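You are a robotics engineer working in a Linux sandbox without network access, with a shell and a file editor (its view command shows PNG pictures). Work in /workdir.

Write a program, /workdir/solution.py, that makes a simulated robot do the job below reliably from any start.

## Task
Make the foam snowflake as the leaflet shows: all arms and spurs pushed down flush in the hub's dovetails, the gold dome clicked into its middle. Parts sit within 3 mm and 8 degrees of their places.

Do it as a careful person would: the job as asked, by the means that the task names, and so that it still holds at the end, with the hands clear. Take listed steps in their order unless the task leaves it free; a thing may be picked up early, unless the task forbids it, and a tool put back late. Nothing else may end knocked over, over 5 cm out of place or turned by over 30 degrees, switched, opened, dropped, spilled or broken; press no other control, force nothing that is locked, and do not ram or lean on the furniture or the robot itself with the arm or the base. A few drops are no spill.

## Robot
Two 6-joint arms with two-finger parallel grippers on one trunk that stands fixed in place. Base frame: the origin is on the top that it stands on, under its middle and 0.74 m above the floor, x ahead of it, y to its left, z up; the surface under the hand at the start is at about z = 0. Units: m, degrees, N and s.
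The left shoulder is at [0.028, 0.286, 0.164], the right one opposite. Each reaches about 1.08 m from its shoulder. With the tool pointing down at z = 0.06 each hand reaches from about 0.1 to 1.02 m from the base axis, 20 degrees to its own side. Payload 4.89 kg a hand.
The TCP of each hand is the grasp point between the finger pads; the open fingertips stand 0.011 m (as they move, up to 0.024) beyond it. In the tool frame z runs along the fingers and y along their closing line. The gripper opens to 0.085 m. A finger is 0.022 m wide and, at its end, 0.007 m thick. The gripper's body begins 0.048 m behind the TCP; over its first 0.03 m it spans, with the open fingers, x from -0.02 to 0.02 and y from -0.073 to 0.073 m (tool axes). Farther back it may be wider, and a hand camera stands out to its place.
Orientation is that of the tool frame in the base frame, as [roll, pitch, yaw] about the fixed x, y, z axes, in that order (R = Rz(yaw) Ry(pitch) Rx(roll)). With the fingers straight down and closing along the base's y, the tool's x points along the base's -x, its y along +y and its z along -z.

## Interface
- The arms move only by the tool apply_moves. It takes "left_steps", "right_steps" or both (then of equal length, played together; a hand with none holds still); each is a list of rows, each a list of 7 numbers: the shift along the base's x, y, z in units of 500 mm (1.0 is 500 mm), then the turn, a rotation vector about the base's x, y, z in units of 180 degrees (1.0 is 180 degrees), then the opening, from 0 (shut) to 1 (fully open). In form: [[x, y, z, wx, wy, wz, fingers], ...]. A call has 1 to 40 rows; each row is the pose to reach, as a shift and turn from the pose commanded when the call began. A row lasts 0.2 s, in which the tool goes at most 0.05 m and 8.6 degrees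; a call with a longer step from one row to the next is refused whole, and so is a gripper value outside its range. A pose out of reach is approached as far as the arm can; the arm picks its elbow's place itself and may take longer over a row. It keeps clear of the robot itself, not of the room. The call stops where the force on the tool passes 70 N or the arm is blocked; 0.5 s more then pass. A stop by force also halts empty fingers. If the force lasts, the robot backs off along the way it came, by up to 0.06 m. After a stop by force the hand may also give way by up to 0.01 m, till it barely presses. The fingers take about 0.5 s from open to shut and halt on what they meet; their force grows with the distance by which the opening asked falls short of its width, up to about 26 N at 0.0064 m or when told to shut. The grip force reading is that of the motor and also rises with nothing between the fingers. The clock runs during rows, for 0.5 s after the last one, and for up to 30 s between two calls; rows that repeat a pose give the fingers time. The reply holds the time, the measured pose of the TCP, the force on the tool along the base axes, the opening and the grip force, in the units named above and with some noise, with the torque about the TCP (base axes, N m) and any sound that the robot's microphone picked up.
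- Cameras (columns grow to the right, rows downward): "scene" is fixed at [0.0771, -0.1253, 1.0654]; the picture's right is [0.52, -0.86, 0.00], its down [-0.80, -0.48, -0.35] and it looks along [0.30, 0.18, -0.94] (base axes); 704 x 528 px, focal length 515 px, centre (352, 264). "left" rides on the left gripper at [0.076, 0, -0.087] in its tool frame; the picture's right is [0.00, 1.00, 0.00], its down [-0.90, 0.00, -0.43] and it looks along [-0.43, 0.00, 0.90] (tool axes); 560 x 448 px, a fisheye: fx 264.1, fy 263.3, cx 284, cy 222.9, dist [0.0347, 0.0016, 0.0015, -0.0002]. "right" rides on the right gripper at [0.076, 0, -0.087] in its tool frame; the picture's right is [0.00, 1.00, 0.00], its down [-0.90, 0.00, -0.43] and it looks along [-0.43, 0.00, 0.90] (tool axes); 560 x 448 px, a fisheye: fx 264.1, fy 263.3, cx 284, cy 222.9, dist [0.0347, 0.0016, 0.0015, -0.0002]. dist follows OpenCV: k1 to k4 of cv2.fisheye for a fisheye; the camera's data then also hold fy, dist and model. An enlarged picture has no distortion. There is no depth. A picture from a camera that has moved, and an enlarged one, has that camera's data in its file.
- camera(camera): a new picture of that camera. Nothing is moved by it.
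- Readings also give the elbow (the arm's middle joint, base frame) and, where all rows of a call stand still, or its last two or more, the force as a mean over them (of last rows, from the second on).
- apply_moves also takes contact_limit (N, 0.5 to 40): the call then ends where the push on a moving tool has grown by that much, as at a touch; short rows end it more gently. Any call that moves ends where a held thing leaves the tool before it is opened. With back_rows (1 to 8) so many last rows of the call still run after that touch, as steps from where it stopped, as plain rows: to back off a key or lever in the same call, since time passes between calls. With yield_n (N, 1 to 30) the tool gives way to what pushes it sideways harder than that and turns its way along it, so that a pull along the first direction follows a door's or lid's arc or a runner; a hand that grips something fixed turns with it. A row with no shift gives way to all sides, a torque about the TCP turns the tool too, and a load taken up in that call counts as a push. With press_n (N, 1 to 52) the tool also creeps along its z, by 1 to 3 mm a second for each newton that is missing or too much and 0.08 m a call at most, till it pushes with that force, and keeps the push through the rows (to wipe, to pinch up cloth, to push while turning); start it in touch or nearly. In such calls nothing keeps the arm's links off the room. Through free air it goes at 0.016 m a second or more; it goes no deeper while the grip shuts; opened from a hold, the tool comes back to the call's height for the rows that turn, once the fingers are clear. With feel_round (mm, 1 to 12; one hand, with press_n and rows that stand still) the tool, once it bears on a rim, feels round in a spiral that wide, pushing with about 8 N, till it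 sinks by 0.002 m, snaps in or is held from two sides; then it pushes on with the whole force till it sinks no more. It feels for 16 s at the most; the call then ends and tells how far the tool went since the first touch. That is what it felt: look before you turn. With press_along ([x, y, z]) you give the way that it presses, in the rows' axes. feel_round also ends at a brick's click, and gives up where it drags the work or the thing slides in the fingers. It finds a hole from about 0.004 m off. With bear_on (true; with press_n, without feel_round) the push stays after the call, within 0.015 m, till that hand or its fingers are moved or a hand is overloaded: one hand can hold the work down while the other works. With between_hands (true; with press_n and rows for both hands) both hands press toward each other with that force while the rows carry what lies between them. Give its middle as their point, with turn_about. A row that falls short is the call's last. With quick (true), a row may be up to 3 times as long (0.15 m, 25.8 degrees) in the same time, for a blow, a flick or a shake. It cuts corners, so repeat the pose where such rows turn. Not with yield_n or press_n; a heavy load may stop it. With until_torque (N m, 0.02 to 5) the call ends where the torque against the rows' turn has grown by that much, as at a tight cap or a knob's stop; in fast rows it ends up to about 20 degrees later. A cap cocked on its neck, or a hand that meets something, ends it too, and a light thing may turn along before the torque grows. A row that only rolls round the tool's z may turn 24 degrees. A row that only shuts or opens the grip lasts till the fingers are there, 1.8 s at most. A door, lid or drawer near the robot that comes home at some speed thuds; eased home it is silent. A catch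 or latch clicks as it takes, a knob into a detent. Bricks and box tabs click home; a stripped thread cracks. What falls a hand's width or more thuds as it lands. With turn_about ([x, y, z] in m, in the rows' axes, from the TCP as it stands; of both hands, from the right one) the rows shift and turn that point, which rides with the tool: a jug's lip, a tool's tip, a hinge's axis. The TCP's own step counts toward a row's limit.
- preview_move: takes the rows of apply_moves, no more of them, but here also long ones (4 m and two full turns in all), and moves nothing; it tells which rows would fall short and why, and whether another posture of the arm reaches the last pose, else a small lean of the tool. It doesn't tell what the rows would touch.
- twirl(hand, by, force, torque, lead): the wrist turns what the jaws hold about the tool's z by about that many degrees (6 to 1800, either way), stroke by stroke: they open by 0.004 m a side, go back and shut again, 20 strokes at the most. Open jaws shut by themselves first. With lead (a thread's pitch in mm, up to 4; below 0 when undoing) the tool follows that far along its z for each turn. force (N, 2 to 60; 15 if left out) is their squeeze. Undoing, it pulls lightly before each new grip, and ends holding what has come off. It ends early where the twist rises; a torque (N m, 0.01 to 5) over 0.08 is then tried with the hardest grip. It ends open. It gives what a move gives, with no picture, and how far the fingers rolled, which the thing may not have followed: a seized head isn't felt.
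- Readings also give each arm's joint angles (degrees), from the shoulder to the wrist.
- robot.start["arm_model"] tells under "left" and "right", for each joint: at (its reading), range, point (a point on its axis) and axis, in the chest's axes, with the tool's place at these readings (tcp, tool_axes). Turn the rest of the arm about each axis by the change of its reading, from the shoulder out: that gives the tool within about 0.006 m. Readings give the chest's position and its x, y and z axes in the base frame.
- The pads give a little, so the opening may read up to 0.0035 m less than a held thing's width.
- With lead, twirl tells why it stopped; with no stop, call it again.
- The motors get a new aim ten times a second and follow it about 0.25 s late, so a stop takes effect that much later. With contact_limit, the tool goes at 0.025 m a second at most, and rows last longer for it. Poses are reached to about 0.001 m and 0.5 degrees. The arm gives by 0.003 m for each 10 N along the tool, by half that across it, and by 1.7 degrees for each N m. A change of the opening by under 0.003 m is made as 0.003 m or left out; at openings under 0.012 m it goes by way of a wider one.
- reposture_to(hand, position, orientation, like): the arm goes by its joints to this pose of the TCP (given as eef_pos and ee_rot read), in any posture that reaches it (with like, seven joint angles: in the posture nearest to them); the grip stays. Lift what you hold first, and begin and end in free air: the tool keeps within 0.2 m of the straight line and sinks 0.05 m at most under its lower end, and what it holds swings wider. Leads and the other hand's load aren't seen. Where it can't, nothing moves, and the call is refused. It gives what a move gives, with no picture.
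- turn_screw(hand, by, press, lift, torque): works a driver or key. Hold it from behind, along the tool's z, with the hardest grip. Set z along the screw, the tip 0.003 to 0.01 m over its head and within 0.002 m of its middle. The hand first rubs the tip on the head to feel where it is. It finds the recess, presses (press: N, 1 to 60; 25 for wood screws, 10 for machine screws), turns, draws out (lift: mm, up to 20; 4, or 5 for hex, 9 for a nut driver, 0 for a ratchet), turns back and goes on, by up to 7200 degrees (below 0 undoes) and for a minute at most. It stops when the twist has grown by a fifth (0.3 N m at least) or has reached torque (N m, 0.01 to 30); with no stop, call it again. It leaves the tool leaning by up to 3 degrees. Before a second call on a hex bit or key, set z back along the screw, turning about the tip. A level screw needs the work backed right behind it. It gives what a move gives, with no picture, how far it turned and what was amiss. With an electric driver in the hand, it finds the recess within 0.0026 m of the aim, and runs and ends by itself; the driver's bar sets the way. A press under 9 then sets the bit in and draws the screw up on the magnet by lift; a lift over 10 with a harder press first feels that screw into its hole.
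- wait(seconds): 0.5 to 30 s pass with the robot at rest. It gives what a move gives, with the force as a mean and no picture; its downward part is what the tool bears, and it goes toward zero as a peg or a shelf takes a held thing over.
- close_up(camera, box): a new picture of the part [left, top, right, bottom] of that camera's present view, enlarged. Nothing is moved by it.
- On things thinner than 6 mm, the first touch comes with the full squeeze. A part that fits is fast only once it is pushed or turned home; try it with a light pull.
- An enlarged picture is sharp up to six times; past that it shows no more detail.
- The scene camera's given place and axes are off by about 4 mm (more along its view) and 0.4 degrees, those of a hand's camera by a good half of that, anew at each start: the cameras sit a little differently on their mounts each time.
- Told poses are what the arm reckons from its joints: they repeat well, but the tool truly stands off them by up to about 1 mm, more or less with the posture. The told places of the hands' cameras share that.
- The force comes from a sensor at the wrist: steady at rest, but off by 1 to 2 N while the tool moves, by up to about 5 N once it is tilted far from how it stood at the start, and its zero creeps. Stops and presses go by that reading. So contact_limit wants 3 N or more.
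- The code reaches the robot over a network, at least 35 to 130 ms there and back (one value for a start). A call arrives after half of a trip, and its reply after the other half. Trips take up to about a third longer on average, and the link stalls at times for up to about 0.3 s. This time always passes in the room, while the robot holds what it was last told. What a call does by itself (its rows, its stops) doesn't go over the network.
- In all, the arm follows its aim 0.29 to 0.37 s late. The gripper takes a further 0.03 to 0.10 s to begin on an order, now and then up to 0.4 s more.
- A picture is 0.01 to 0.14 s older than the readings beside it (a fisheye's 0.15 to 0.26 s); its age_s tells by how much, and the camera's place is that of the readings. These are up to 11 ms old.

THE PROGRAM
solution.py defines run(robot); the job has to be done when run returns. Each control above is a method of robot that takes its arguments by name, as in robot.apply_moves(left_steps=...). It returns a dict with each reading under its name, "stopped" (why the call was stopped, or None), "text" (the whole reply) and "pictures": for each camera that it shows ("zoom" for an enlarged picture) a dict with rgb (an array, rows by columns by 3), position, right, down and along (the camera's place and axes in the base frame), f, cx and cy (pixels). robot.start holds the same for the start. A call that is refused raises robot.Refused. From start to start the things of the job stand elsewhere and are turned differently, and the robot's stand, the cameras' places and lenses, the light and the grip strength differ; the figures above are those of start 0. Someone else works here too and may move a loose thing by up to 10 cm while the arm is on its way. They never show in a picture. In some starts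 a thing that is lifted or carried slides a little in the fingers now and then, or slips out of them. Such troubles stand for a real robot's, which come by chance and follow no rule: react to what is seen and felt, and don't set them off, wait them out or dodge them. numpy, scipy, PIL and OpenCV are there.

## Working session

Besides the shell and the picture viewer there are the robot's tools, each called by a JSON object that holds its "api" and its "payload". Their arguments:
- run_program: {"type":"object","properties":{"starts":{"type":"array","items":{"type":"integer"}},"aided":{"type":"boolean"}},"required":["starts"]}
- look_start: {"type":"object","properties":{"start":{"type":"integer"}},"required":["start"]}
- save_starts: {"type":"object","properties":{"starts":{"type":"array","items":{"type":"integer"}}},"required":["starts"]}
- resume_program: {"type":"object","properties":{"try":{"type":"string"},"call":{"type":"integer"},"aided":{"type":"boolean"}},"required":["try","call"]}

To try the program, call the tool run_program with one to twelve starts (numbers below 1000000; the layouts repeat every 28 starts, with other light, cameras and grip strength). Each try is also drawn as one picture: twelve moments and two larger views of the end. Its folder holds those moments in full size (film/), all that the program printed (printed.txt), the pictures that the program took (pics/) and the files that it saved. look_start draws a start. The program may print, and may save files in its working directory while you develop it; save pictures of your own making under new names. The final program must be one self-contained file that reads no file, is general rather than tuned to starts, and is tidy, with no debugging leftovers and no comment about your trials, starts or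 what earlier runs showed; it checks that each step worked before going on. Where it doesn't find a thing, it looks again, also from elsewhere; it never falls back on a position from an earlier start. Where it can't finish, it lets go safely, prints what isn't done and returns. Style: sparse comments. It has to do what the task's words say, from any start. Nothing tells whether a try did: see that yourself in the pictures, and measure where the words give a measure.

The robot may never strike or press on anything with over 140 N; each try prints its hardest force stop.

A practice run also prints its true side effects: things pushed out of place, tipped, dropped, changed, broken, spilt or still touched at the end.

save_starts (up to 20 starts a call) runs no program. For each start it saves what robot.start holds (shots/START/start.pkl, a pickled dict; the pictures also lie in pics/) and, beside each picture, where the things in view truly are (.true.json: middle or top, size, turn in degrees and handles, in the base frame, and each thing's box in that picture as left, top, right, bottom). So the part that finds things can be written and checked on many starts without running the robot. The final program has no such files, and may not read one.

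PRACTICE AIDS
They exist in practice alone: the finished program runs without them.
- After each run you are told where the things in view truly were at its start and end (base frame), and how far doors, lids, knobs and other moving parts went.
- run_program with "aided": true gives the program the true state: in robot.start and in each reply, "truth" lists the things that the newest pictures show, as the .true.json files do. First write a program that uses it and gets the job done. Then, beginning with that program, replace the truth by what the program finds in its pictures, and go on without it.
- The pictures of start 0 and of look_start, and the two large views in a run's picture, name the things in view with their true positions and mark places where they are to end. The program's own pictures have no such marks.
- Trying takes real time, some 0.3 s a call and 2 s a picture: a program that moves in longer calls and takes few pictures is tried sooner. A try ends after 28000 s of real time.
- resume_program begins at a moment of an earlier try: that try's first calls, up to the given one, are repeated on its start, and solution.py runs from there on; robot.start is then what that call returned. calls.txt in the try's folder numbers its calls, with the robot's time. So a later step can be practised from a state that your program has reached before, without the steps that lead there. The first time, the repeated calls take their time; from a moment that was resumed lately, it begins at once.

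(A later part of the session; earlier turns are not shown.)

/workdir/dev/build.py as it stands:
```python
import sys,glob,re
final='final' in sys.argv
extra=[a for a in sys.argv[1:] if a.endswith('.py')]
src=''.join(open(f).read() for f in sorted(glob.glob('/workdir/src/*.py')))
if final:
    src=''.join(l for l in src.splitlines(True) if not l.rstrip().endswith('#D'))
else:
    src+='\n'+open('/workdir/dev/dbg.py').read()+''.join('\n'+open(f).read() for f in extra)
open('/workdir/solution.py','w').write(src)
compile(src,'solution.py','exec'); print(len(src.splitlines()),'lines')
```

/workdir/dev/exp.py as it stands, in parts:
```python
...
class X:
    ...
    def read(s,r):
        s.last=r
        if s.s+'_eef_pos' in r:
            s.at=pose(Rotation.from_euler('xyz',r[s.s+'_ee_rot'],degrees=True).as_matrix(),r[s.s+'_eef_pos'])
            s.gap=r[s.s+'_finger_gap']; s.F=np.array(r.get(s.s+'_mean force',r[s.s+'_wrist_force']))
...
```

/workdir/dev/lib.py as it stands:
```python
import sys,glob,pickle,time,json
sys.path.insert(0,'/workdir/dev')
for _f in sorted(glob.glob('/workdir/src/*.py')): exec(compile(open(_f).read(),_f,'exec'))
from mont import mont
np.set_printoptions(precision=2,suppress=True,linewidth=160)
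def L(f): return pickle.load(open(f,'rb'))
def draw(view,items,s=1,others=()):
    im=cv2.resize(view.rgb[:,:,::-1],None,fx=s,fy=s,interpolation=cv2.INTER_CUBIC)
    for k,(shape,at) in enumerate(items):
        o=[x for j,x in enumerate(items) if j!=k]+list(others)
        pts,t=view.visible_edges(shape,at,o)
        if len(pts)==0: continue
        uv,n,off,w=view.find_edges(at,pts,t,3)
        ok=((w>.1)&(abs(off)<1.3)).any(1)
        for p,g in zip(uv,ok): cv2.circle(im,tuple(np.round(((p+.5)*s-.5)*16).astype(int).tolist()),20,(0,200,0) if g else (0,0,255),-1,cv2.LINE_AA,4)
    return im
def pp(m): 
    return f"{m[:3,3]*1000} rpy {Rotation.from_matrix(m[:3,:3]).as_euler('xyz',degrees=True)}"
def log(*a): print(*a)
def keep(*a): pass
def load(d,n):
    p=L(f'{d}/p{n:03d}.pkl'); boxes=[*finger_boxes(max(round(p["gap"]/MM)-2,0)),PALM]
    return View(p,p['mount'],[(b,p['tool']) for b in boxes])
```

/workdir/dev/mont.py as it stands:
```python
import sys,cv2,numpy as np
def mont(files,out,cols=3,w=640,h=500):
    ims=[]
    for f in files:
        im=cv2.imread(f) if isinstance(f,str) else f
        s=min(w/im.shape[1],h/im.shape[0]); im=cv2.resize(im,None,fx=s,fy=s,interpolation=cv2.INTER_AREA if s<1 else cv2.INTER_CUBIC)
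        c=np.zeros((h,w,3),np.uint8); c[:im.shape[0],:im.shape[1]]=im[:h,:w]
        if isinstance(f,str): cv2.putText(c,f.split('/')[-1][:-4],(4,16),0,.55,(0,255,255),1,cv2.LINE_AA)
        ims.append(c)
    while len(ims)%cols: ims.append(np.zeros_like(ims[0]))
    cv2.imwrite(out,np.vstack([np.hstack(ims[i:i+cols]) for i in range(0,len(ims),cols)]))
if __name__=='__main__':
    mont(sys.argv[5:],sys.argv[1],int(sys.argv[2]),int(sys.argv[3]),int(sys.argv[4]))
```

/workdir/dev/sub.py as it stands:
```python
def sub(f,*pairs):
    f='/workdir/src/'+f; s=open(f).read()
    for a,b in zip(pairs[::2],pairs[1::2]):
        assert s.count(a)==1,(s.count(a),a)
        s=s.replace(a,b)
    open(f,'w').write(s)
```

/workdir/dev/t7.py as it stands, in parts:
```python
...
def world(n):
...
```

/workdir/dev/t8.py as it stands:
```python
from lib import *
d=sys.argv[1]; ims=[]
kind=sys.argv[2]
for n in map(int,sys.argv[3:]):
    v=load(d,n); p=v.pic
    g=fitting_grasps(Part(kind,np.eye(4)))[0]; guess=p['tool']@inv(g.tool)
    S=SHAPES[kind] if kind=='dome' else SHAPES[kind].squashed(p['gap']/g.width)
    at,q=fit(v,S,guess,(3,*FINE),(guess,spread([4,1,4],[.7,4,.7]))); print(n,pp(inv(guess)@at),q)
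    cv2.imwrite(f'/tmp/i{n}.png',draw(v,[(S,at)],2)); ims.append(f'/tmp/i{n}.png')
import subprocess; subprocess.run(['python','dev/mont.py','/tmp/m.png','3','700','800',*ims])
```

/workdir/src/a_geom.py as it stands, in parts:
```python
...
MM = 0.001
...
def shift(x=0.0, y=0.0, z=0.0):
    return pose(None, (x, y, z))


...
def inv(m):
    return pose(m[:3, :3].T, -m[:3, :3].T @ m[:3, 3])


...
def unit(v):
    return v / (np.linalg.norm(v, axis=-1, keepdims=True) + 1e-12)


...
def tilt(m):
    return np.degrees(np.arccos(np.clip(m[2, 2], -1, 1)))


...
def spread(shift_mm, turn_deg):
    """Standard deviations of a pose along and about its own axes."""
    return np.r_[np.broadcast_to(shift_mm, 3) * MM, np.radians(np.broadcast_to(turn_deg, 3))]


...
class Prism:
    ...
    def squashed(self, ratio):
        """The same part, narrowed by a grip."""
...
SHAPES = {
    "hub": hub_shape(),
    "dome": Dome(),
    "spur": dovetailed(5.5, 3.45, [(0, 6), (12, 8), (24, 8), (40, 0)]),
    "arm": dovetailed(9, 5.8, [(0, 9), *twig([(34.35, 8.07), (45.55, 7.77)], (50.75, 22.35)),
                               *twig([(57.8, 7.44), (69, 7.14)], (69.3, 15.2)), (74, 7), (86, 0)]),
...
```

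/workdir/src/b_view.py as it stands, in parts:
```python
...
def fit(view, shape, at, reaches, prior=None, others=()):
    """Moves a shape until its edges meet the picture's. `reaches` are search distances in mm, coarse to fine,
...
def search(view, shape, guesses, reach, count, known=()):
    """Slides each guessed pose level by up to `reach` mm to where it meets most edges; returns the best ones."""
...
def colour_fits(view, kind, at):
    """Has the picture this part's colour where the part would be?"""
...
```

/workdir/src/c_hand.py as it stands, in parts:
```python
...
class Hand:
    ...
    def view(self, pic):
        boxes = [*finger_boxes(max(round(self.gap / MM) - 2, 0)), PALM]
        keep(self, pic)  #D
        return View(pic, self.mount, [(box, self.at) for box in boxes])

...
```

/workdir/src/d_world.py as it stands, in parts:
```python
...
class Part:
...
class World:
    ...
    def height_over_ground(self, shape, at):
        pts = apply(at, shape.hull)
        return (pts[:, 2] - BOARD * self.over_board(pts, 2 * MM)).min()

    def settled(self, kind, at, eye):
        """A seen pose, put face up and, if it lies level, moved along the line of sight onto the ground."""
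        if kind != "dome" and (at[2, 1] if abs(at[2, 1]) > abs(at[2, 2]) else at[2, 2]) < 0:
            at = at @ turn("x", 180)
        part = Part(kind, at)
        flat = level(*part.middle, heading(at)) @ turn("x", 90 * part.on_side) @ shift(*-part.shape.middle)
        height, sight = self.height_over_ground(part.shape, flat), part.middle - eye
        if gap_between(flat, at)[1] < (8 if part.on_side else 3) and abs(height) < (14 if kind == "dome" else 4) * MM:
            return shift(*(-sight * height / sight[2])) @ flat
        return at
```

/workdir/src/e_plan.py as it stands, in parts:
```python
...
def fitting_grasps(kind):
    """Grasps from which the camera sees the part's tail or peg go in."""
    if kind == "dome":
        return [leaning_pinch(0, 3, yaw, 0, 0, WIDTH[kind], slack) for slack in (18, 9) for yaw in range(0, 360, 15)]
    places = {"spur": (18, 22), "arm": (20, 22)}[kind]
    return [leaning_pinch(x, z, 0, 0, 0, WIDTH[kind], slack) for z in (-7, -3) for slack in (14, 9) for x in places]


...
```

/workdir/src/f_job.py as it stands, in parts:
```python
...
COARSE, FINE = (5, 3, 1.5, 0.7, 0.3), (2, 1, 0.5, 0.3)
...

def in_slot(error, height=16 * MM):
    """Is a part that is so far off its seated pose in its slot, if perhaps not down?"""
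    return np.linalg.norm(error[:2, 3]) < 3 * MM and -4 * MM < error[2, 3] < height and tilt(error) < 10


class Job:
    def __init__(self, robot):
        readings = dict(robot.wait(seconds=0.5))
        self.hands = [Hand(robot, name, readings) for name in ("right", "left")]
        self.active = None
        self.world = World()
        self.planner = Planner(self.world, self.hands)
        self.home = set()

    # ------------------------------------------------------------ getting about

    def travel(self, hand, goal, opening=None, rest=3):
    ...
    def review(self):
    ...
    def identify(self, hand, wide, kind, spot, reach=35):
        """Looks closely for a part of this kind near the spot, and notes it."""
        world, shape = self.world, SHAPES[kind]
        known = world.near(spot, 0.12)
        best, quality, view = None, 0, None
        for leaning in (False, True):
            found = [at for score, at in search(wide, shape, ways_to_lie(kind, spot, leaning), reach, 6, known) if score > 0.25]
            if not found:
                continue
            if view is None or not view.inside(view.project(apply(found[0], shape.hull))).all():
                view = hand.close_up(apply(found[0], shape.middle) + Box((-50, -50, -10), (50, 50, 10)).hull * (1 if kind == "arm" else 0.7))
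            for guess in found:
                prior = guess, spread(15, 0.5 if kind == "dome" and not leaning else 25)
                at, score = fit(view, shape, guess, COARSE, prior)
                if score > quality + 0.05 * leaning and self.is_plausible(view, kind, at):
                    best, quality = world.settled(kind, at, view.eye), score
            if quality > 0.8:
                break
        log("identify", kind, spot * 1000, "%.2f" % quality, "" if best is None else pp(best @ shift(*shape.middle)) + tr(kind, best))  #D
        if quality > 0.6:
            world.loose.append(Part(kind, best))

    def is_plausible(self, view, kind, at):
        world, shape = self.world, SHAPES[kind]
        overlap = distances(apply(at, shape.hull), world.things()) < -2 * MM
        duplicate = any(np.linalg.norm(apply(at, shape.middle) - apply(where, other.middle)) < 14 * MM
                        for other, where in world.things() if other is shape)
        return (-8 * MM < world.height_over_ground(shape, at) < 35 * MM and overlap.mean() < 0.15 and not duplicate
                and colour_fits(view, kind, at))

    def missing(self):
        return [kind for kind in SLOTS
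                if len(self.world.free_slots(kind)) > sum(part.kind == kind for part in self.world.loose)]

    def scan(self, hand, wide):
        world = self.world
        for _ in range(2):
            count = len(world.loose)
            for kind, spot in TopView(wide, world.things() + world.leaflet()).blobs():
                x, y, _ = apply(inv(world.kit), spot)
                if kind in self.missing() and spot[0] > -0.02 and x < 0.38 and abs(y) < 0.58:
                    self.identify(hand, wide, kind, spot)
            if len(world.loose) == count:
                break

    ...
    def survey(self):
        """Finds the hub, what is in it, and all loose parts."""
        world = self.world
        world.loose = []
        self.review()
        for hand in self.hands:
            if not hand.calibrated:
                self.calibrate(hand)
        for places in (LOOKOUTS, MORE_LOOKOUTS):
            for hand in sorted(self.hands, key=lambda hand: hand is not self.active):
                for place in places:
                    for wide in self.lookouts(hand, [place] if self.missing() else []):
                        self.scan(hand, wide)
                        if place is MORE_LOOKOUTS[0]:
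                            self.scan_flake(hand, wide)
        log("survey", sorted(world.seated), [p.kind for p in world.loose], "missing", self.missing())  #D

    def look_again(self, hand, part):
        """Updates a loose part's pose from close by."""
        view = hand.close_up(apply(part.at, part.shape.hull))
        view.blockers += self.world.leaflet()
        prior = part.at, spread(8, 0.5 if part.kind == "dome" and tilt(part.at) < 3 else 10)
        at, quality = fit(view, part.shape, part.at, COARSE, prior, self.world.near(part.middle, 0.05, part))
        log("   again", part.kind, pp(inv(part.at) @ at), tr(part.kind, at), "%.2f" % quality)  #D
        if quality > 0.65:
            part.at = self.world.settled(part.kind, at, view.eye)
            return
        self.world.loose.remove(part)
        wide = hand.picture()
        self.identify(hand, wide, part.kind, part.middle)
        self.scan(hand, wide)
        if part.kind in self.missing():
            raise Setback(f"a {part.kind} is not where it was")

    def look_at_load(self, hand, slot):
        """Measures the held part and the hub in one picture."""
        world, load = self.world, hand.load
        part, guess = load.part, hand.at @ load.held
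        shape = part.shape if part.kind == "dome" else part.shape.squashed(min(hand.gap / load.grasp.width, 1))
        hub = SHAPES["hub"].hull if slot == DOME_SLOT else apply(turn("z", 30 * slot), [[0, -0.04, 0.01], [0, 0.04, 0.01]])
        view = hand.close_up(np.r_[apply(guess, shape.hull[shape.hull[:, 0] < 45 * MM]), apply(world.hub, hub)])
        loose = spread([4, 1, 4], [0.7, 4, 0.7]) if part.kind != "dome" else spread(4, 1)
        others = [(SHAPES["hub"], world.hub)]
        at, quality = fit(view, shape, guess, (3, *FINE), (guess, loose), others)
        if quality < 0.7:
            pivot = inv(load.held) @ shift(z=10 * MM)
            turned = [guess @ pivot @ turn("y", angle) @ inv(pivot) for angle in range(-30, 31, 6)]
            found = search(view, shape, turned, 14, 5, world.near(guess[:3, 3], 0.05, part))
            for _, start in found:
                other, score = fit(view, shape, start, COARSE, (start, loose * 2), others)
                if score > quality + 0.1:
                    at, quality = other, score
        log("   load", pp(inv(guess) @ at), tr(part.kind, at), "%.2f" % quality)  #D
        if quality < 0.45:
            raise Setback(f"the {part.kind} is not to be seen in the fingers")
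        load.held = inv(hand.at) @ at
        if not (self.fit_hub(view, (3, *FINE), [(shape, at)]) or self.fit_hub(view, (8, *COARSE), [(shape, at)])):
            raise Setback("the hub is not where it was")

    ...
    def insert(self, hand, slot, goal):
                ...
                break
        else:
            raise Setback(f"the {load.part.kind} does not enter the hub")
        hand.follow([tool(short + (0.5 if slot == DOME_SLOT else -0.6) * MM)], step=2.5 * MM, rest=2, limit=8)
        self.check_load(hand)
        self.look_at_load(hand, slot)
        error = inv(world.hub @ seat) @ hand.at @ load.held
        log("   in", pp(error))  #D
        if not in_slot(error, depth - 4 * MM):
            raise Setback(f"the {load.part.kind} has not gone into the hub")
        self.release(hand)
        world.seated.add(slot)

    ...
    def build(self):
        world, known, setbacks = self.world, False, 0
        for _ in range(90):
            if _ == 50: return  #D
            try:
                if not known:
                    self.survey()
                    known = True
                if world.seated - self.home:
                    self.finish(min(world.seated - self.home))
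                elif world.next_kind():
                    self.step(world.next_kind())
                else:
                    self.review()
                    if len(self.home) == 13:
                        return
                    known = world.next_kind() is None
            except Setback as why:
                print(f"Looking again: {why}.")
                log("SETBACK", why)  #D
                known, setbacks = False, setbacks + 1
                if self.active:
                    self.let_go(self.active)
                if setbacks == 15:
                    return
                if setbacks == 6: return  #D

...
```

{"api": "run_program", "payload": {"starts": [2,9,25], "aided": true}}

```text
start 2: the program ran to its end; ended at 626 s after 421 calls; force stops 0; side effects: none; picture: runs/017_start2/film.png
truly, at the start (base frame, m): snowflake arm middle [0.195, 0.173, 0.018], turned -3.0 degrees; snowflake spur middle [0.39, 0.187, 0.022], turned -165.0 degrees; snowflake arm middle [0.207, -0.256, 0.02], turned -153.0 degrees; snowflake spur middle [0.214, 0.038, 0.021], turned -28.0 degrees; snowflake arm middle [0.297, 0.476, 0.022], turned 11.0 degrees; snowflake spur middle [0.191, 0.403, 0.008], turned -118.0 degrees; snowflake arm middle [0.194, -0.142, 0.018], turned -178.0 degrees; snowflake spur middle [0.31, -0.152, 0.022], turned -101.0 degrees; snowflake arm middle [0.332, 0.367, 0.022], turned 52.0 degrees; snowflake spur middle [0.484, 0.046, 0.022], turned 159.0 degrees; snowflake arm middle [0.486, -0.229, 0.022], turned 101.0 degrees; snowflake spur middle [0.47, -0.065, 0.022], turned -30.0 degrees; centre dome middle [0.591, -0.181, 0.028], turned 12.0 degrees; snowflake leaflet middle [0.636, 0.08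, 0.145], turned -90.0 degrees; snowflake kit board middle [0.479, 0.08, 0.012], turned -90.0 degrees; snowflake hub middle [0.377, 0.08, 0.022], turned -90.0 degrees
truly, at the end (base frame, m): snowflake arm middle [0.458, 0.034, 0.022], turned -30.0 degrees; snowflake spur middle [0.308, 0.08, 0.022], turned 180.0 degrees; snowflake arm middle [0.378, -0.013, 0.022], turned -89.0 degrees; snowflake spur middle [0.411, 0.14, 0.022], turned 60.0 degrees; snowflake arm middle [0.297, 0.034, 0.022], turned -150.0 degrees; snowflake spur middle [0.446, 0.08, 0.022], turned 0.0 degrees; snowflake arm middle [0.296, 0.126, 0.022], turned 150.0 degrees; snowflake spur middle [0.343, 0.02, 0.022], turned -120.0 degrees; snowflake arm middle [0.457, 0.126, 0.022], turned 30.0 degrees; snowflake spur middle [0.342, 0.141, 0.022], turned 119.0 degrees; snowflake arm middle [0.377, 0.173, 0.022], turned 90.0 degrees; snowflake spur middle [0.412, 0.02, 0.022], turned -60.0 degrees; centre dome middle [0.377, 0.08, 0.038], turned 42.0 degrees
The snowflake is complete.

start 9: the program ran to its end; ended at 678 s after 458 calls; force stops 0; side effects: none; picture: runs/017_start9/film.png
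truly, at the start (base frame, m): snowflake arm middle [0.29, 0.361, 0.022], turned 97.0 degrees; snowflake spur middle [0.339, 0.149, 0.022], turned 68.0 degrees; snowflake arm middle [0.219, -0.107, 0.022], turned -80.0 degrees; snowflake spur middle [0.174, 0.081, 0.01], turned 117.0 degrees; snowflake arm middle [0.17, 0.256, 0.01], turned 65.0 degrees; snowflake spur middle [0.236, 0.013, 0.022], turned -98.0 degrees; snowflake arm middle [0.358, -0.142, 0.022], turned 154.0 degrees; snowflake spur middle [0.317, -0.282, 0.022], turned -80.0 degrees; snowflake arm middle [0.479, 0.323, 0.022], turned 170.0 degrees; snowflake spur middle [0.506, 0.082, 0.022], turned -119.0 degrees; snowflake arm middle [0.443, -0.316, 0.022], turned -31.0 degrees; snowflake spur middle [0.201, -0.297, 0.008], turned 94.0 degrees; centre dome middle [0.539, -0.331, 0.028], turned -99.0 degrees; snowflake leaflet middle [0.636, -0.02, 0.145], turned -90.0 degrees; snowflake kit board middle [0.479, -0.02, 0.012], turned -90.0 degrees; snowflake hub middle [0.377, -0.02, 0.022], turned -90.0 degrees
truly, at the end (base frame, m): snowflake arm middle [0.459, -0.067, 0.022], turned -30.0 degrees; snowflake spur middle [0.412, 0.04, 0.022], turned 60.0 degrees; snowflake arm middle [0.377, -0.114, 0.022], turned -90.0 degrees; snowflake spur middle [0.342, 0.04, 0.022], turned 120.0 degrees; snowflake arm middle [0.458, 0.027, 0.022], turned 30.0 degrees; snowflake spur middle [0.342, -0.08, 0.022], turned -120.0 degrees; snowflake arm middle [0.297, 0.027, 0.022], turned 150.0 degrees; snowflake spur middle [0.412, -0.08, 0.022], turned -60.0 degrees; snowflake arm middle [0.377, 0.074, 0.022], turned 90.0 degrees; snowflake spur middle [0.307, -0.02, 0.022], turned 180.0 degrees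; snowflake arm middle [0.296, -0.067, 0.022], turned -150.0 degrees; snowflake spur middle [0.446, -0.02, 0.022], turned 0.0 degrees; centre dome middle [0.377, -0.02, 0.038], turned -70.0 degrees
Looking again: the arm has not gone into the hub.
The snowflake is complete.

start 25: the program ran to its end; ended at 731 s after 536 calls; force stops 0; side effects: none; picture: runs/017_start25/film.png
truly, at the start (base frame, m): snowflake arm middle [0.24, 0.401, 0.022], turned 91.0 degrees; snowflake spur middle [0.176, 0.407, 0.022], turned 96.0 degrees; snowflake arm middle [0.204, -0.212, 0.022], turned 3.0 degrees; snowflake spur middle [0.128, -0.062, 0.01], turned 121.0 degrees; snowflake arm middle [0.36, 0.471, 0.022], turned 74.0 degrees; snowflake spur middle [0.15, 0.251, 0.01], turned -119.0 degrees; snowflake arm middle [0.199, 0.085, 0.022], turned -169.0 degrees; snowflake spur middle [0.433, 0.128, 0.022], turned -59.0 degrees; snowflake arm middle [0.418, 0.259, 0.022], turned -15.0 degrees; snowflake spur middle [0.245, 0.253, 0.022], turned 33.0 degrees; snowflake arm middle [0.442, -0.214, 0.022], turned -151.0 degrees; snowflake spur middle [0.322, -0.183, 0.022], turned -152.0 degrees; centre dome middle [0.483, -0.124, 0.028], turned 88.0 degrees; snowflake leaflet middle [0.586, 0.13, 0.145], turned -90.0 degrees; snowflake kit board middle [0.429, 0.13, 0.012], turned -90.0 degrees; snowflake hub middle [0.327, 0.13, 0.022], turned -90.0 degrees
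truly, at the end (base frame, m): snowflake arm middle [0.327, 0.223, 0.022], turned 90.0 degrees; snowflake spur middle [0.258, 0.13, 0.022], turned -180.0 degrees; snowflake arm middle [0.247, 0.084, 0.022], turned -150.0 degrees; snowflake spur middle [0.292, 0.19, 0.022], turned 120.0 degrees; snowflake arm middle [0.407, 0.176, 0.022], turned 30.0 degrees; snowflake spur middle [0.362, 0.19, 0.022], turned 60.0 degrees; snowflake arm middle [0.247, 0.176, 0.022], turned 150.0 degrees; snowflake spur middle [0.293, 0.07, 0.022], turned -120.0 degrees; snowflake arm middle [0.407, 0.084, 0.022], turned -30.0 degrees; snowflake spur middle [0.396, 0.13, 0.022], turned 0.0 degrees; snowflake arm middle [0.327, 0.038, 0.022], turned -90.0 degrees; snowflake spur middle [0.362, 0.07, 0.022], turned -60.0 degrees; centre dome middle [0.327, 0.13, 0.038], turned 121.0 degrees
Looking again: a arm is not where it was.
Looking again: a dome is not where it was.
The snowflake is complete.
```

```bash
cd /workdir; python dev/sum.py runs/017_start* | cut -c1-500; ls runs/017_start9 | grep -v pkl; n=$(grep -n SETBACK runs/017_start9/log.txt | cut -d: -f1); sed -n "$((n-24)),$((n+22))p" runs/017_start9/log.txt | cut -c1-190
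```

```text
017_start2 t 626 Fmax 7 load 0.63/0.83 hub 0.82/0.89 again 0.17/0.95
   rS10 rS8 lS6 * lS2 rS4 lS>F lS>F * lS>F lS>F lS0 lS0 lA1 rA5 rA3 rA> * rA9 lA> lA11 lA> lA7 rD12 * ~snap
017_start25 t 730 Fmax 4 load 0.63/0.88 hub 0.84/0.90 again 0.00/0.97
   lS8 lS0 lS0 rS4 lS10 lA> lS> lS2 * lA> lA>F 
   !!337 line 346: a arm is not where it was
   lS> * lS6 lA11 lA3 lA1 rA5 rA9 rA> rA7 rD12 
   !!677 line 704: a dome is not where it was
   rD12 * ~snap
017_start9 t 678 Fmax 7 load 0.63/0.80 hub 0.82/0.89 again 0.84/0.97
   rS10 lS8 lS6 lS2 rS4 rS>F rS0 rA5 * rA9 * rA1 * 
   !!373 line 370: the arm has not gone into the hub
   * lA7 * lA> lA1 lA> lA3 * lA> lA11 * rD12 * ~snap
calls.txt
film
film.png
log.txt
pics
printed.txt
solution.py
 351 PLAN right arm [ 442.76 -315.05   22.  ] rpy [  0.     0.   -31.29] slot 1 lean 0 roll 0 w 18 skew 0 
 356    mv r [ 429.1 -306.9   99.7] err [-0.09 -0.13 -0.13 -0.1   0.2   0.21] F [0.  0.9 0.1] gap 45.6 
 356    pic 75 r (560, 560)
 356    again arm [ 0.54 -0.28 -0.07] rpy [ 0.01 -0.08 -0.01] TRUE [ 443. -316.   22.] yaw -31 tilt 0 seen-true [ 0.07  0.42 -0.02] 0.98
 357    mv r [ 429.4 -307.    69.2] err [ 0.13  0.23  0.37 -0.    0.2   0.2 ] F [-0.4  0.5  0.2] gap 31.6 
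 359    mv r [ 429.5 -307.5   39.6] err [-0.22 -0.15 -0.03 -0.1   0.2   0.2 ] F [ 0.3  0.2 -0.5] gap 31.6 
 361    mv r [ 429.5 -307.5   39.6] err [-0.22 -0.15 -0.03 -0.1   0.1   0.2 ] F [0.2 0.4 0. ] gap 10.4 
 362    mv r [ 429.6 -307.4   89.6] err [-0.25 -0.01 -0.03 -0.1   0.2   0.2 ] F [ 0.4  0.3 -0.7] gap 10.4 
 366    mv r [443.5  18.2  89.5] err [-0.14  0.11 -0.02 -0.02 -0.11  0.18] F [0.4 0.  0.2] gap 10.4 
 367    mv r [443.3  18.   73.3] err [ 0.13  0.1   0.18 -0.02 -0.11  0.28] F [ 0.  -0.4  0.4] gap 10.4 
 367    pic 76 r (560, 560)
 367    load [-0.82 -0.23  2.87] rpy [ 0.31 -0.67  0.05] TRUE [457.  26.  56.] yaw 30 tilt 0 seen-true [-0.53 -0.77  2.99] 0.80
 367    hub [377.3  -20.04  21.71] rpy [ 0.05 -0.09 -0.01] TRUE [377. -20.  22.] yaw -90 tilt 0 seen-true [ 0.3  -0.04 -0.29] 0.90
 368    mv r [443.8  18.   59. ] err [ 0.6  -0.59 -0.63  0.09 -0.07  0.24] F [-0.2  0.2  0. ] gap 10.4 
 368    pic 77 r (560, 560)
 368    load [-0.27  0.3   0.07] rpy [0.06 0.   0.05] TRUE [457.  26.  41.] yaw 30 tilt 1 seen-true [-0.54 -0.74  3.6 ] 0.81
 368    hub [377.38 -20.04  21.81] rpy [ 0.07 -0.08  0.01] TRUE [377. -20.  22.] yaw -90 tilt 0 seen-true [ 0.38 -0.04 -0.19] 0.91
 368    error [-0.47  0.12  0.05  0.04  0.01  0.04]
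 371    mv r [444.8  18.2  53. ] err [-0.02 -0.57 -0.09  0.05 -0.06  0.2 ] F [ 0.   0.  -0.5] gap 10.4 
 373    mv r [444.7  18.9  39.1] err [-0.22  0.06 -3.3   0.05 -0.27  0.1 ] F [0.3 0.1 0.8] gap 10.4 stopped in row 9 (right hand): the force on the tool changed by as much as was asked; the 
 373    pic 78 r (560, 560)
 373    load [ 0.78 -0.22  1.22] rpy [  0.27 -11.15  -0.66] TRUE [458.  27.  22.] yaw 30 tilt 0 seen-true [-0.26 -1.31 10.93] 0.77
 373    hub [377.32 -20.06  21.74] rpy [ 0.06 -0.09 -0.01] TRUE [377. -20.  22.] yaw -90 tilt 0 seen-true [ 0.32 -0.06 -0.26] 0.89
 373    in [ 1.16 -0.11  3.89] rpy [  0.24 -11.42  -0.74]
 373 SETBACK the arm has not gone into the hub
 375    mv r [444.7  18.7  85.6] err [ 0.34 -0.5  -0.6   0.    0.    0.  ] F [ 0.3 -0.1  0. ] gap 10.4 
 378    mv r [452.7 191.   80.4] err [-0.04 -0.13 -0.18 -0.16  0.17  0.11] F [0.5 0.3 0.4] gap 10.4 
 381    mv r [446.4 191.1  51.4] err [  3.25   0.17 -20.19  -0.16   0.17   0.11] F [-0.2  0.3  0.7] gap 10.4 stopped in row 10 (right hand): the force on the tool changed by as much as was a
 382    mv r [445.4 190.9  51.7] err [ 1.04 -0.19 -0.08  0.    0.    0.  ] F [0.3 0.7 1.2] gap 25.2 
 384    mv r [452.8 190.9  85.6] err [ 0.85 -0.49  0.22  0.    0.    0.  ] F [-0.4  0.4  0.4] gap 25.2 
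 385    mv r [452.7 190.9  85.8] err [ 0.99 -0.49  0.04  0.    0.    0.  ] F [-0.1  0.5  0.3] gap 50.4 
 389    mv r [426.  -20.8 250.6] err [ 1.32 -0.74 -0.6   0.2  -0.3  -0.1 ] F [0.2 0.  0. ] gap 85.3 
 389    pic 79 r (448, 560)
 389    pic 80 r (560, 560)
 389    hub [377.76 -20.14  22.26] rpy [ 0.04 -0.16 -0.01] TRUE [377. -20.  22.] yaw -90 tilt 0 seen-true [ 0.76 -0.14  0.26] 0.89
 389    pic 81 r (560, 560)
 389    seat 0 [0.02 0.38 0.96] rpy [ 1.38  1.83 -0.08] TRUE [446. -20.  22.] yaw 0 tilt 180 seen-true [0.87 0.21 1.  ] 0.71
 389    seat 1 [-0.42  0.08 -1.38] rpy [-0.17 -0.86 -0.16]  0.09
 389    pic 82 r (560, 560)
 389    seat 2 [-0.34 -0.33  0.65] rpy [ 0.08  0.21 -0.06] TRUE [412.  40.  22.] yaw 60 tilt 0 seen-true [ 0.44 -0.77  1.01] 0.90
 389    seat 3 [-0.24  0.58 -1.25] rpy [-0.61 -0.68 -1.12]  0.03
 389    pic 83 r (560, 560)
 389    seat 4 [-0.4   0.4   0.41] rpy [ 0.05 -0.05 -0.1 ] TRUE [342.  40.  22.] yaw 120 tilt 0 seen-true [ 1.09 -0.82  0.62] 0.88
 389    pic 84 r (560, 560)
 389    seat 5 [ 1.07 -0.23  0.27] rpy [ 0.08 -0.11 -0.7 ] TRUE [296.  27.  22.] yaw 149 tilt 0 seen-true [1.41 0.03 0.4 ] 0.83
 389    pic 85 r (560, 560)
 389    seat 6 [-0.21  0.05  2.79] rpy [ 0.63  1.75 -0.11] TRUE [307. -20.  22.] yaw 180 tilt 0 seen-true [ 1.88 -0.16  2.46] 0.60
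```

```bash
cd /workdir && for n in $(grep -n SETBACK runs/017_start25/log.txt | cut -d: -f1); do sed -n "$((n-8)),$((n+1))p" runs/017_start25/log.txt | cut -c1-190; sed -n "$n,\$p" runs/017_start25/log.txt | grep -m12 -E "identify|survey|PLAN" | cut -c1-190; echo; done
```

```text
 337    pic 93 l (560, 560)
 337    pic 94 l (560, 560)
 337 identify arm [145.94 264.63  28.  ] 0.12 [181.37 229.88  32.53] rpy [ 6.64 -3.06 35.58]TRUE [289. 361.  22.] yaw 150 tilt 0 seen-true [-107.63 -131.12   10.53]
 337    pic 95 l (560, 560)
 337    pic 96 l (560, 560)
 337 identify arm [306.9  300.33  28.  ] 0.15 [293.07 319.2   23.79] rpy [-18.56   3.38 -54.09]TRUE [289. 361.  22.] yaw 150 tilt 0 seen-true [  4.07 -41.8    1.79]
 337    pic 97 l (560, 560)
 337 identify arm [-10.65 496.4   28.  ] 0.08 [ 45.65 440.75  29.97] rpy [ 24.25 -20.27 -75.32]TRUE [289. 361.  22.] yaw 150 tilt 0 seen-true [-243.35   79.75    7.97]
 337 SETBACK a arm is not where it was
 342    mv l [185.9 279.1 112.5] err [-0.29  0.45 -0.2   0.    0.    0.  ] F [ 1.3 -1.5  0. ] gap 45.6 
 349 identify spur [395.15 171.12  28.  ] 0.31 [421.81 186.01  23.63] rpy [ -3.27  10.87 155.17]TRUE [361. 190.  22.] yaw 60 tilt 0 seen-true [60.81 -3.99  1.63]
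 349 identify spur [174.62 405.31  28.  ] 0.98 [175.36 405.31  22.  ] rpy [ 0.    0.   95.81]TRUE [176. 407.  22.] yaw 96 tilt 0 seen-true [-0.64 -1.69  0.  ]
 349 identify arm [ 180.23 -134.11   28.  ] 0.00 
 349 identify arm [215.67 -45.97  28.  ] 0.88 [209.87 -59.85  22.  ] rpy [ 0.    0.   59.72]TRUE [210. -59.  22.] yaw 60 tilt 0 seen-true [-0.13 -0.85  0.  ]
 349 identify arm [189.22  32.92  28.  ] 0.48 [161.79  54.38  28.83] rpy [98.09 21.17 92.99]TRUE [210. -59.  22.] yaw 60 tilt 0 seen-true [-48.21 113.38   6.83]
 349 identify arm [447.49  57.16  28.  ] 0.19 [477.88  17.28  34.95] rpy [  3.8   11.29 -64.16]TRUE [ 442. -214.   22.] yaw -151 tilt 0 seen-true [ 35.88 231.28  12.95]
 349 identify arm [201.33 221.01  28.  ] 0.06 [192.32 209.77  23.42] rpy [ 2.88 -5.67 69.41]TRUE [289. 361.  22.] yaw 150 tilt 0 seen-true [ -96.68 -151.23    1.42]
 349 identify arm [402.94 267.45  28.  ] 0.90 [417.41 258.05  22.  ] rpy [  0.     0.   -14.69]TRUE [418. 259.  22.] yaw -15 tilt 0 seen-true [-0.59 -0.95  0.  ]
 349 identify arm [309.53 291.78  28.  ] 0.15 [307.98 330.58  19.54] rpy [-11.91  -3.48 -31.32]TRUE [289. 361.  22.] yaw 150 tilt 0 seen-true [ 18.98 -30.42  -2.46]
 349 identify arm [286.48 363.15  28.  ] 0.95 [288.89 360.24  22.  ] rpy [  0.    0.  150.3]TRUE [289. 361.  22.] yaw 150 tilt 0 seen-true [-0.11 -0.76  0.  ]
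 349 identify arm [152.83 365.08  28.  ] 0.42 [161.08 332.65  26.81] rpy [ 90.     0.   -89.93]TRUE [289. 361.  22.] yaw 150 tilt 0 seen-true [-127.92  -28.35    4.81]
 349 identify arm [361.26 474.53  28.  ] 0.96 [359.54 469.51  22.  ] rpy [ 0.   0.  73.7]TRUE [360. 471.  22.] yaw 74 tilt 0 seen-true [-0.46 -1.49  0.  ]

 672    mv r [377.6  11.2 100.7] err [ 0.08 -0.1   0.01 -0.01  0.19 -0.03] F [-0.1 -0.3 -0.6] gap 61.2 
 677    mv r [ 483.2 -123.7  107.5] err [-0.2   0.21  0.35 -0.4   0.3   0.  ] F [-0.2 -0.3 -0.4] gap 61.2 
 677    pic 189 r (560, 560)
 677    again dome [-0.16  1.03 -0.16] rpy [-0.  0.  0.] TRUE [ 545. -183.   28.] yaw 91 tilt 0 seen-true [-62.15  60.12  -0.16] 0.00
 677    pic 190 r (448, 560)
 677    pic 191 r (560, 560)
 677    pic 192 r (560, 560)
 677 identify dome [ 483.   -123.91   30.  ] 0.00 
 677 SETBACK a dome is not where it was
 679    mv r [ 482.9 -123.6  109.5] err [0.31 0.11 0.   0.   0.   0.  ] F [-0.5 -0.3 -0.9] gap 61.2 
 685 identify dome [ 541.97 -182.43   28.  ] 1.00 [ 543.83 -183.43   30.  ] rpy [0.   0.   0.01]TRUE [ 545. -183.   28.] yaw 91 tilt 0 seen-true [-1.17 -0.43 -0.  ]
 685 survey [0, 1, 2, 3, 4, 5, 6, 7, 8, 9, 10, 11] ['dome'] missing []
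 685 PLAN right dome [ 543.83 -183.43   30.  ] rpy [0.   0.   0.01] slot 12 lean 0 roll 0 w 43 skew 0 
```

```bash
cd /workdir && cat > dev/ids.py <<'E'
import sys,re,numpy as np
T=[];F=[]
for d in sys.argv[1:]:
    for i,l in enumerate(open(d+'/log.txt')):
        m=re.search(r'identify (\w+) \[.*?\] ([\d.]+) (\[.*?\]) rpy (\[.*?\])TRUE.*tilt (\d+) seen-true \[(.*?)\]',l)
        if not m: continue
        e=np.array(m[6].split(),float); q=float(m[2])
        (T if np.linalg.norm(e)<6 else F).append((q,d[5:],i+1,m[1],m[3],m[4],m[5],e))
for t in sorted(T,key=lambda t:t[0])[:8]: print('T',*t)
for t in sorted(F,key=lambda t:-t[0])[:8]: print('F',*t)
E
python dev/ids.py runs/015* runs/017*
cat > dev/t13.py <<'E'
from lib import *
import re
# squash ratio that best explains the first in-hand look, with the part where the grasp left it
for d in sys.argv[1:]:
    Ls=open(d+'/log.txt').read().splitlines(); first=False; rows=[]
    for i,l in enumerate(Ls):
        if 'PLAN' in l: kind=l.split()[3]; first=True
        if ' load ' in l and first and kind!='dome':
            first=False; n=int(Ls[i-1].split()[2]); v=load(d,n); p=v.pic
            g=fitting_grasps(kind)[0]; guess=p['tool']@inv(g.tool); zs=[]
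            rs=p['gap']/g.width*np.array([1,1.05])
            for r in rs:
                at,q=fit(v,SHAPES[kind].squashed(r),guess,(3,*FINE),(guess,spread([4,1,4],[.7,4,.7]))); zs.append((inv(guess)@at)[2,3])
            r0=rs[0]+(rs[1]-rs[0])*zs[0]/(zs[0]-zs[1])
            rows.append('%s%s g%.1f z%.1f w%.2f'%(Ls[i-1].split()[3],kind[0].upper(),p['gap']*1000,zs[0]*1000,r0*g.width*1000-p['gap']*1000))
    print(d,' | '.join(sorted(rows,key=lambda r:r[1]+r[0])))
E
python dev/t13.py runs/014_start22 runs/017* runs/015_start10
```

```text
T 0.66 017_start9 84 spur [ 201.25 -297.43    8.  ] [90.    0.   94.26] 90 [ 0.25 -0.43  0.  ]
T 0.75 017_start9 53 spur [174.73  80.87  10.  ] [  0.     0.   116.51] 0 [ 0.73 -0.13  0.  ]
T 0.77 015_start2 136 arm [330.74 366.3   22.  ] [ 0.    0.   51.99] 0 [-1.26 -0.7   0.  ]
T 0.78 015_start9 53 spur [174.72  80.82  10.  ] [  0.     0.   116.44] 0 [ 0.72 -0.18  0.  ]
T 0.8 017_start9 434 arm [170.46 255.45  10.  ] [ 0.    0.   65.57] 0 [ 0.46 -0.55  0.  ]
T 0.81 015_start14 69 arm [255.79 377.15  26.1 ] [-6.05 10.94 45.69] 0 [-1.21 -3.85  4.1 ]
T 0.81 015_start2 142 spur [484.    47.42  22.  ] [  0.     0.   158.82] 0 [0.   1.42 0.  ]
T 0.81 017_start9 63 arm [170.49 255.72  10.  ] [ 0.    0.   65.57] 0 [ 0.49 -0.28  0.  ]
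F 0.95 015_start2 55 spur [191.34 396.46  16.45] [  88.68   -7.37 -117.43] 90 [ 0.34 -6.54  8.45]
F 0.95 015_start2 152 spur [191.02 396.16  16.75] [  88.72   -7.55 -117.36] 90 [ 0.02 -6.84  8.75]
F 0.94 015_start2 396 spur [191.14 395.63  17.6 ] [  88.62   -7.73 -117.29] 90 [ 0.14 -7.37  9.6 ]
F 0.94 015_start2 493 spur [191.19 396.13  16.97] [  88.67   -7.52 -117.37] 90 [ 0.19 -6.87  8.97]
F 0.94 015_start2 586 spur [191.15 396.24  16.96] [  88.72   -7.53 -117.38] 90 [ 0.15 -6.76  8.96]
F 0.94 015_start2 682 spur [191.33 394.78  18.88] [  88.5    -7.85 -117.29] 90 [ 0.33 -8.22 10.88]
F 0.94 017_start2 55 spur [191.47 395.51  17.78] [  88.54   -7.55 -117.35] 90 [ 0.47 -7.49  9.78]
F 0.87 015_start2 70 dome [ 585.35 -178.97   30.  ] [0. 0. 0.] 0 [-5.65  2.03 -0.  ]
runs/014_start22 lA g10.0 z1.8 w0.21 | lA g10.0 z2.2 w0.26 | lA g10.0 z1.8 w0.22 | rA g10.0 z2.5 w0.29 | rA g10.0 z1.9 w0.23 | rA g10.0 z1.3 w0.16 | lS g9.2 z-0.3 w-0.19 | lS g9.2 z0.3 w0.13 | lS g9.2 z-0.1 w-0.03 | rS g9.2 z1.0 w0.76 | rS g9.2 z0.5 w0.30 | rS g9.2 z0.3 w0.27
runs/017_start2 lA g10.5 z0.5 w0.06 | lA g10.5 z0.1 w0.01 | lA g10.5 z0.4 w0.06 | rA g10.5 z-0.3 w-0.04 | rA g10.5 z1.9 w-0.68 | rA g10.5 z1.0 w0.13 | lS g9.5 z0.3 w0.09 | lS g9.5 z0.5 w0.42 | lS g9.5 z0.3 w0.17 | rS g9.5 z-2.4 w-1.25 | rS g9.5 z0.4 w0.32 | rS g9.5 z0.0 w0.02
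runs/017_start25 lA g10.4 z0.3 w0.04 | lA g10.4 z-0.1 w-0.01 | lA g10.4 z0.1 w0.01 | rA g10.4 z0.1 w0.01 | rA g10.4 z0.4 w0.05 | rA g10.4 z0.5 w0.06 | lS g9.6 z0.4 w0.29 | lS g9.6 z-2.8 w0.99 | lS g9.6 z0.0 w0.03 | lS g9.6 z0.7 w0.44 | lS g9.6 z0.5 w0.12 | rS g9.6 z1.1 w1.66
runs/017_start9 lA g10.4 z3.1 w0.38 | lA g10.4 z3.8 w0.46 | lA g10.4 z2.9 w0.34 | lA g10.4 z3.4 w0.41 | rA g10.4 z2.1 w0.26 | rA g10.4 z2.1 w0.26 | rA g10.4 z2.8 w0.34 | lS g9.7 z0.2 w0.11 | lS g9.7 z-0.5 w-0.34 | lS g9.7 z-0.7 w-0.49 | rS g9.7 z0.3 w0.14 | rS g9.7 z0.9 w0.63 | rS g9.7 z0.2 w0.14
runs/015_start10 lA g9.6 z3.0 w0.35 | lA g9.6 z2.7 w0.34 | lA g9.6 z3.1 w0.33 | lA g9.6 z3.7 w0.43 | rA g9.6 z2.5 w0.30 | rA g9.6 z2.9 w0.34 | lS g9.0 z1.0 w0.48 | lS g9.0 z0.7 w0.12 | rS g9.0 z1.3 w0.17 | rS g9.0 z0.1 w0.03 | rS g9.0 z0.3 w0.17 | rS g9.0 z0.3 w0.29
```

```bash
cd /workdir && sed -i 's/fitting_grasps(Part(kind,np.eye(4)))/fitting_grasps(kind)/' dev/t8.py && python dev/t8.py runs/017_start9 arm 76 77 78; python - <<'E'
import sys; sys.path.insert(0,'/workdir/dev')
import cv2; im=cv2.imread('/tmp/m.png')[:700]; cv2.imwrite('/tmp/m.png',im)
E
```

```text
76 [-1.01 -0.23  2.84] rpy [ 0.3  -0.68  0.04] 0.7885375618934631
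77 [-1.24  0.07  2.77] rpy [ 0.29 -0.64  0.09] 0.8125
78 [-1.25 -0.22  2.79] rpy [ 0.19 -0.06  0.02] 0.4691939353942871
```

View /tmp/m.png

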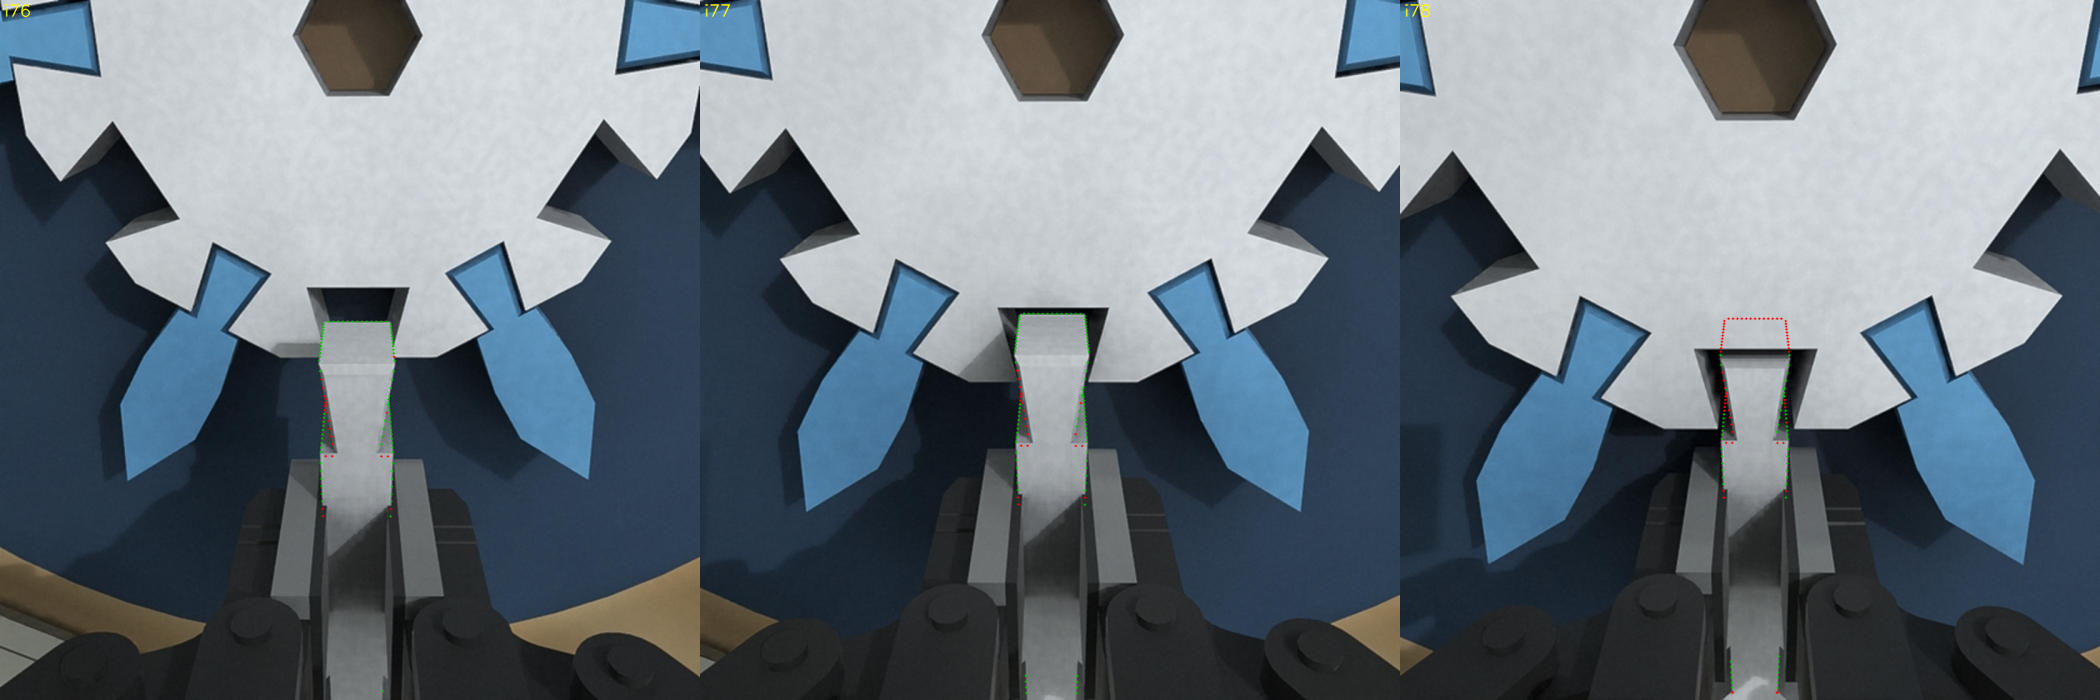

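```bash
cd /workdir && python - <<'E'
import sys; sys.path.insert(0,'dev')
from sub import sub
sub('d_world.py','abs(height) < (14 if kind == "dome" else 4) * MM','abs(height) < (14 if kind == "dome" else 11) * MM')
sub('f_job.py',
'''        self.home = set()

''','''        self.home = set()
        self.doubtful = []

''',
'''        if quality > 0.6:
            world.loose.append(Part(kind, best))

    def is_plausible(self, view, kind, at):
''','''        if quality > 0.75:
            world.loose.append(Part(kind, best))
        elif quality > 0.55:
            self.doubtful.append((quality, Part(kind, best)))

    def is_plausible(self, kind, at):
''',
'self.is_plausible(view, kind, at):','self.is_plausible(kind, at) and colour_fits(view, kind, at):',
'''        return (-8 * MM < world.height_over_ground(shape, at) < 35 * MM and overlap.mean() < 0.15 and not duplicate
                and colour_fits(view, kind, at))
''','''        return -8 * MM < world.height_over_ground(shape, at) < 35 * MM and overlap.mean() < 0.15 and not duplicate
''',
'''                if kind in self.missing() and spot[0] > -0.02 and x < 0.38 and abs(y) < 0.58:
''','''                off_robot = min(np.linalg.norm(spot - other.base) for other in self.hands) > 0.085 and spot[0] > -0.02
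                if kind in self.missing() and off_robot and x < 0.38 and abs(y) < 0.58:
''',
'''        world.loose = []
        self.review()
''','''        world.loose, self.doubtful = [], []
        self.review()
''',
'''        log("survey", sorted''','''        for _, part in sorted(self.doubtful, key=lambda item: -item[0]):
            if part.kind in self.missing() and self.is_plausible(part.kind, part.at):
                log("note doubtful", part.kind)  #D
                world.loose.append(part)
        log("survey", sorted''',
'f"a {part.kind} is not where it was"','f"the {part.kind} is not where it was"',
'min(hand.gap / load.grasp.width, 1)','min((hand.gap + 0.2 * MM) / load.grasp.width, 1)',
'if score > quality + 0.1:','if score > quality + 0.15:',
'''        load.held = inv(hand.at) @ at
''','''        # Depth rests on the width of squashed foam, so a change of it counts only where the picture shows a slide.
        change, sight = at[:3, 3] - guess[:3, 3], unit(at[:3, 3] - view.eye)
        if abs(change @ sight) < 3.5 * MM and abs(change @ unit(np.cross(sight, at[:3, 1]))) < 1.3 * MM:
            at = shift(*(-sight * (change @ sight))) @ at
        load.held = inv(hand.at) @ at
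''',
'''def in_slot(error, height=16 * MM):''','''def in_slot(error, height=16 * MM, lean=10):''',
'and tilt(error) < 10\n','and tilt(error) < lean\n',
'in_slot(error, depth - 4 * MM)','in_slot(error, depth - 4 * MM, 15)',
'''            except Setback as why:
''','''            except (Setback, self.robot.Refused) as why:
''',
'''        readings = dict(robot.wait(seconds=0.5))
''','''        self.robot = robot
        readings = dict(robot.wait(seconds=0.5))
''')
E
python dev/build.py
```

```text
1565 lines
```

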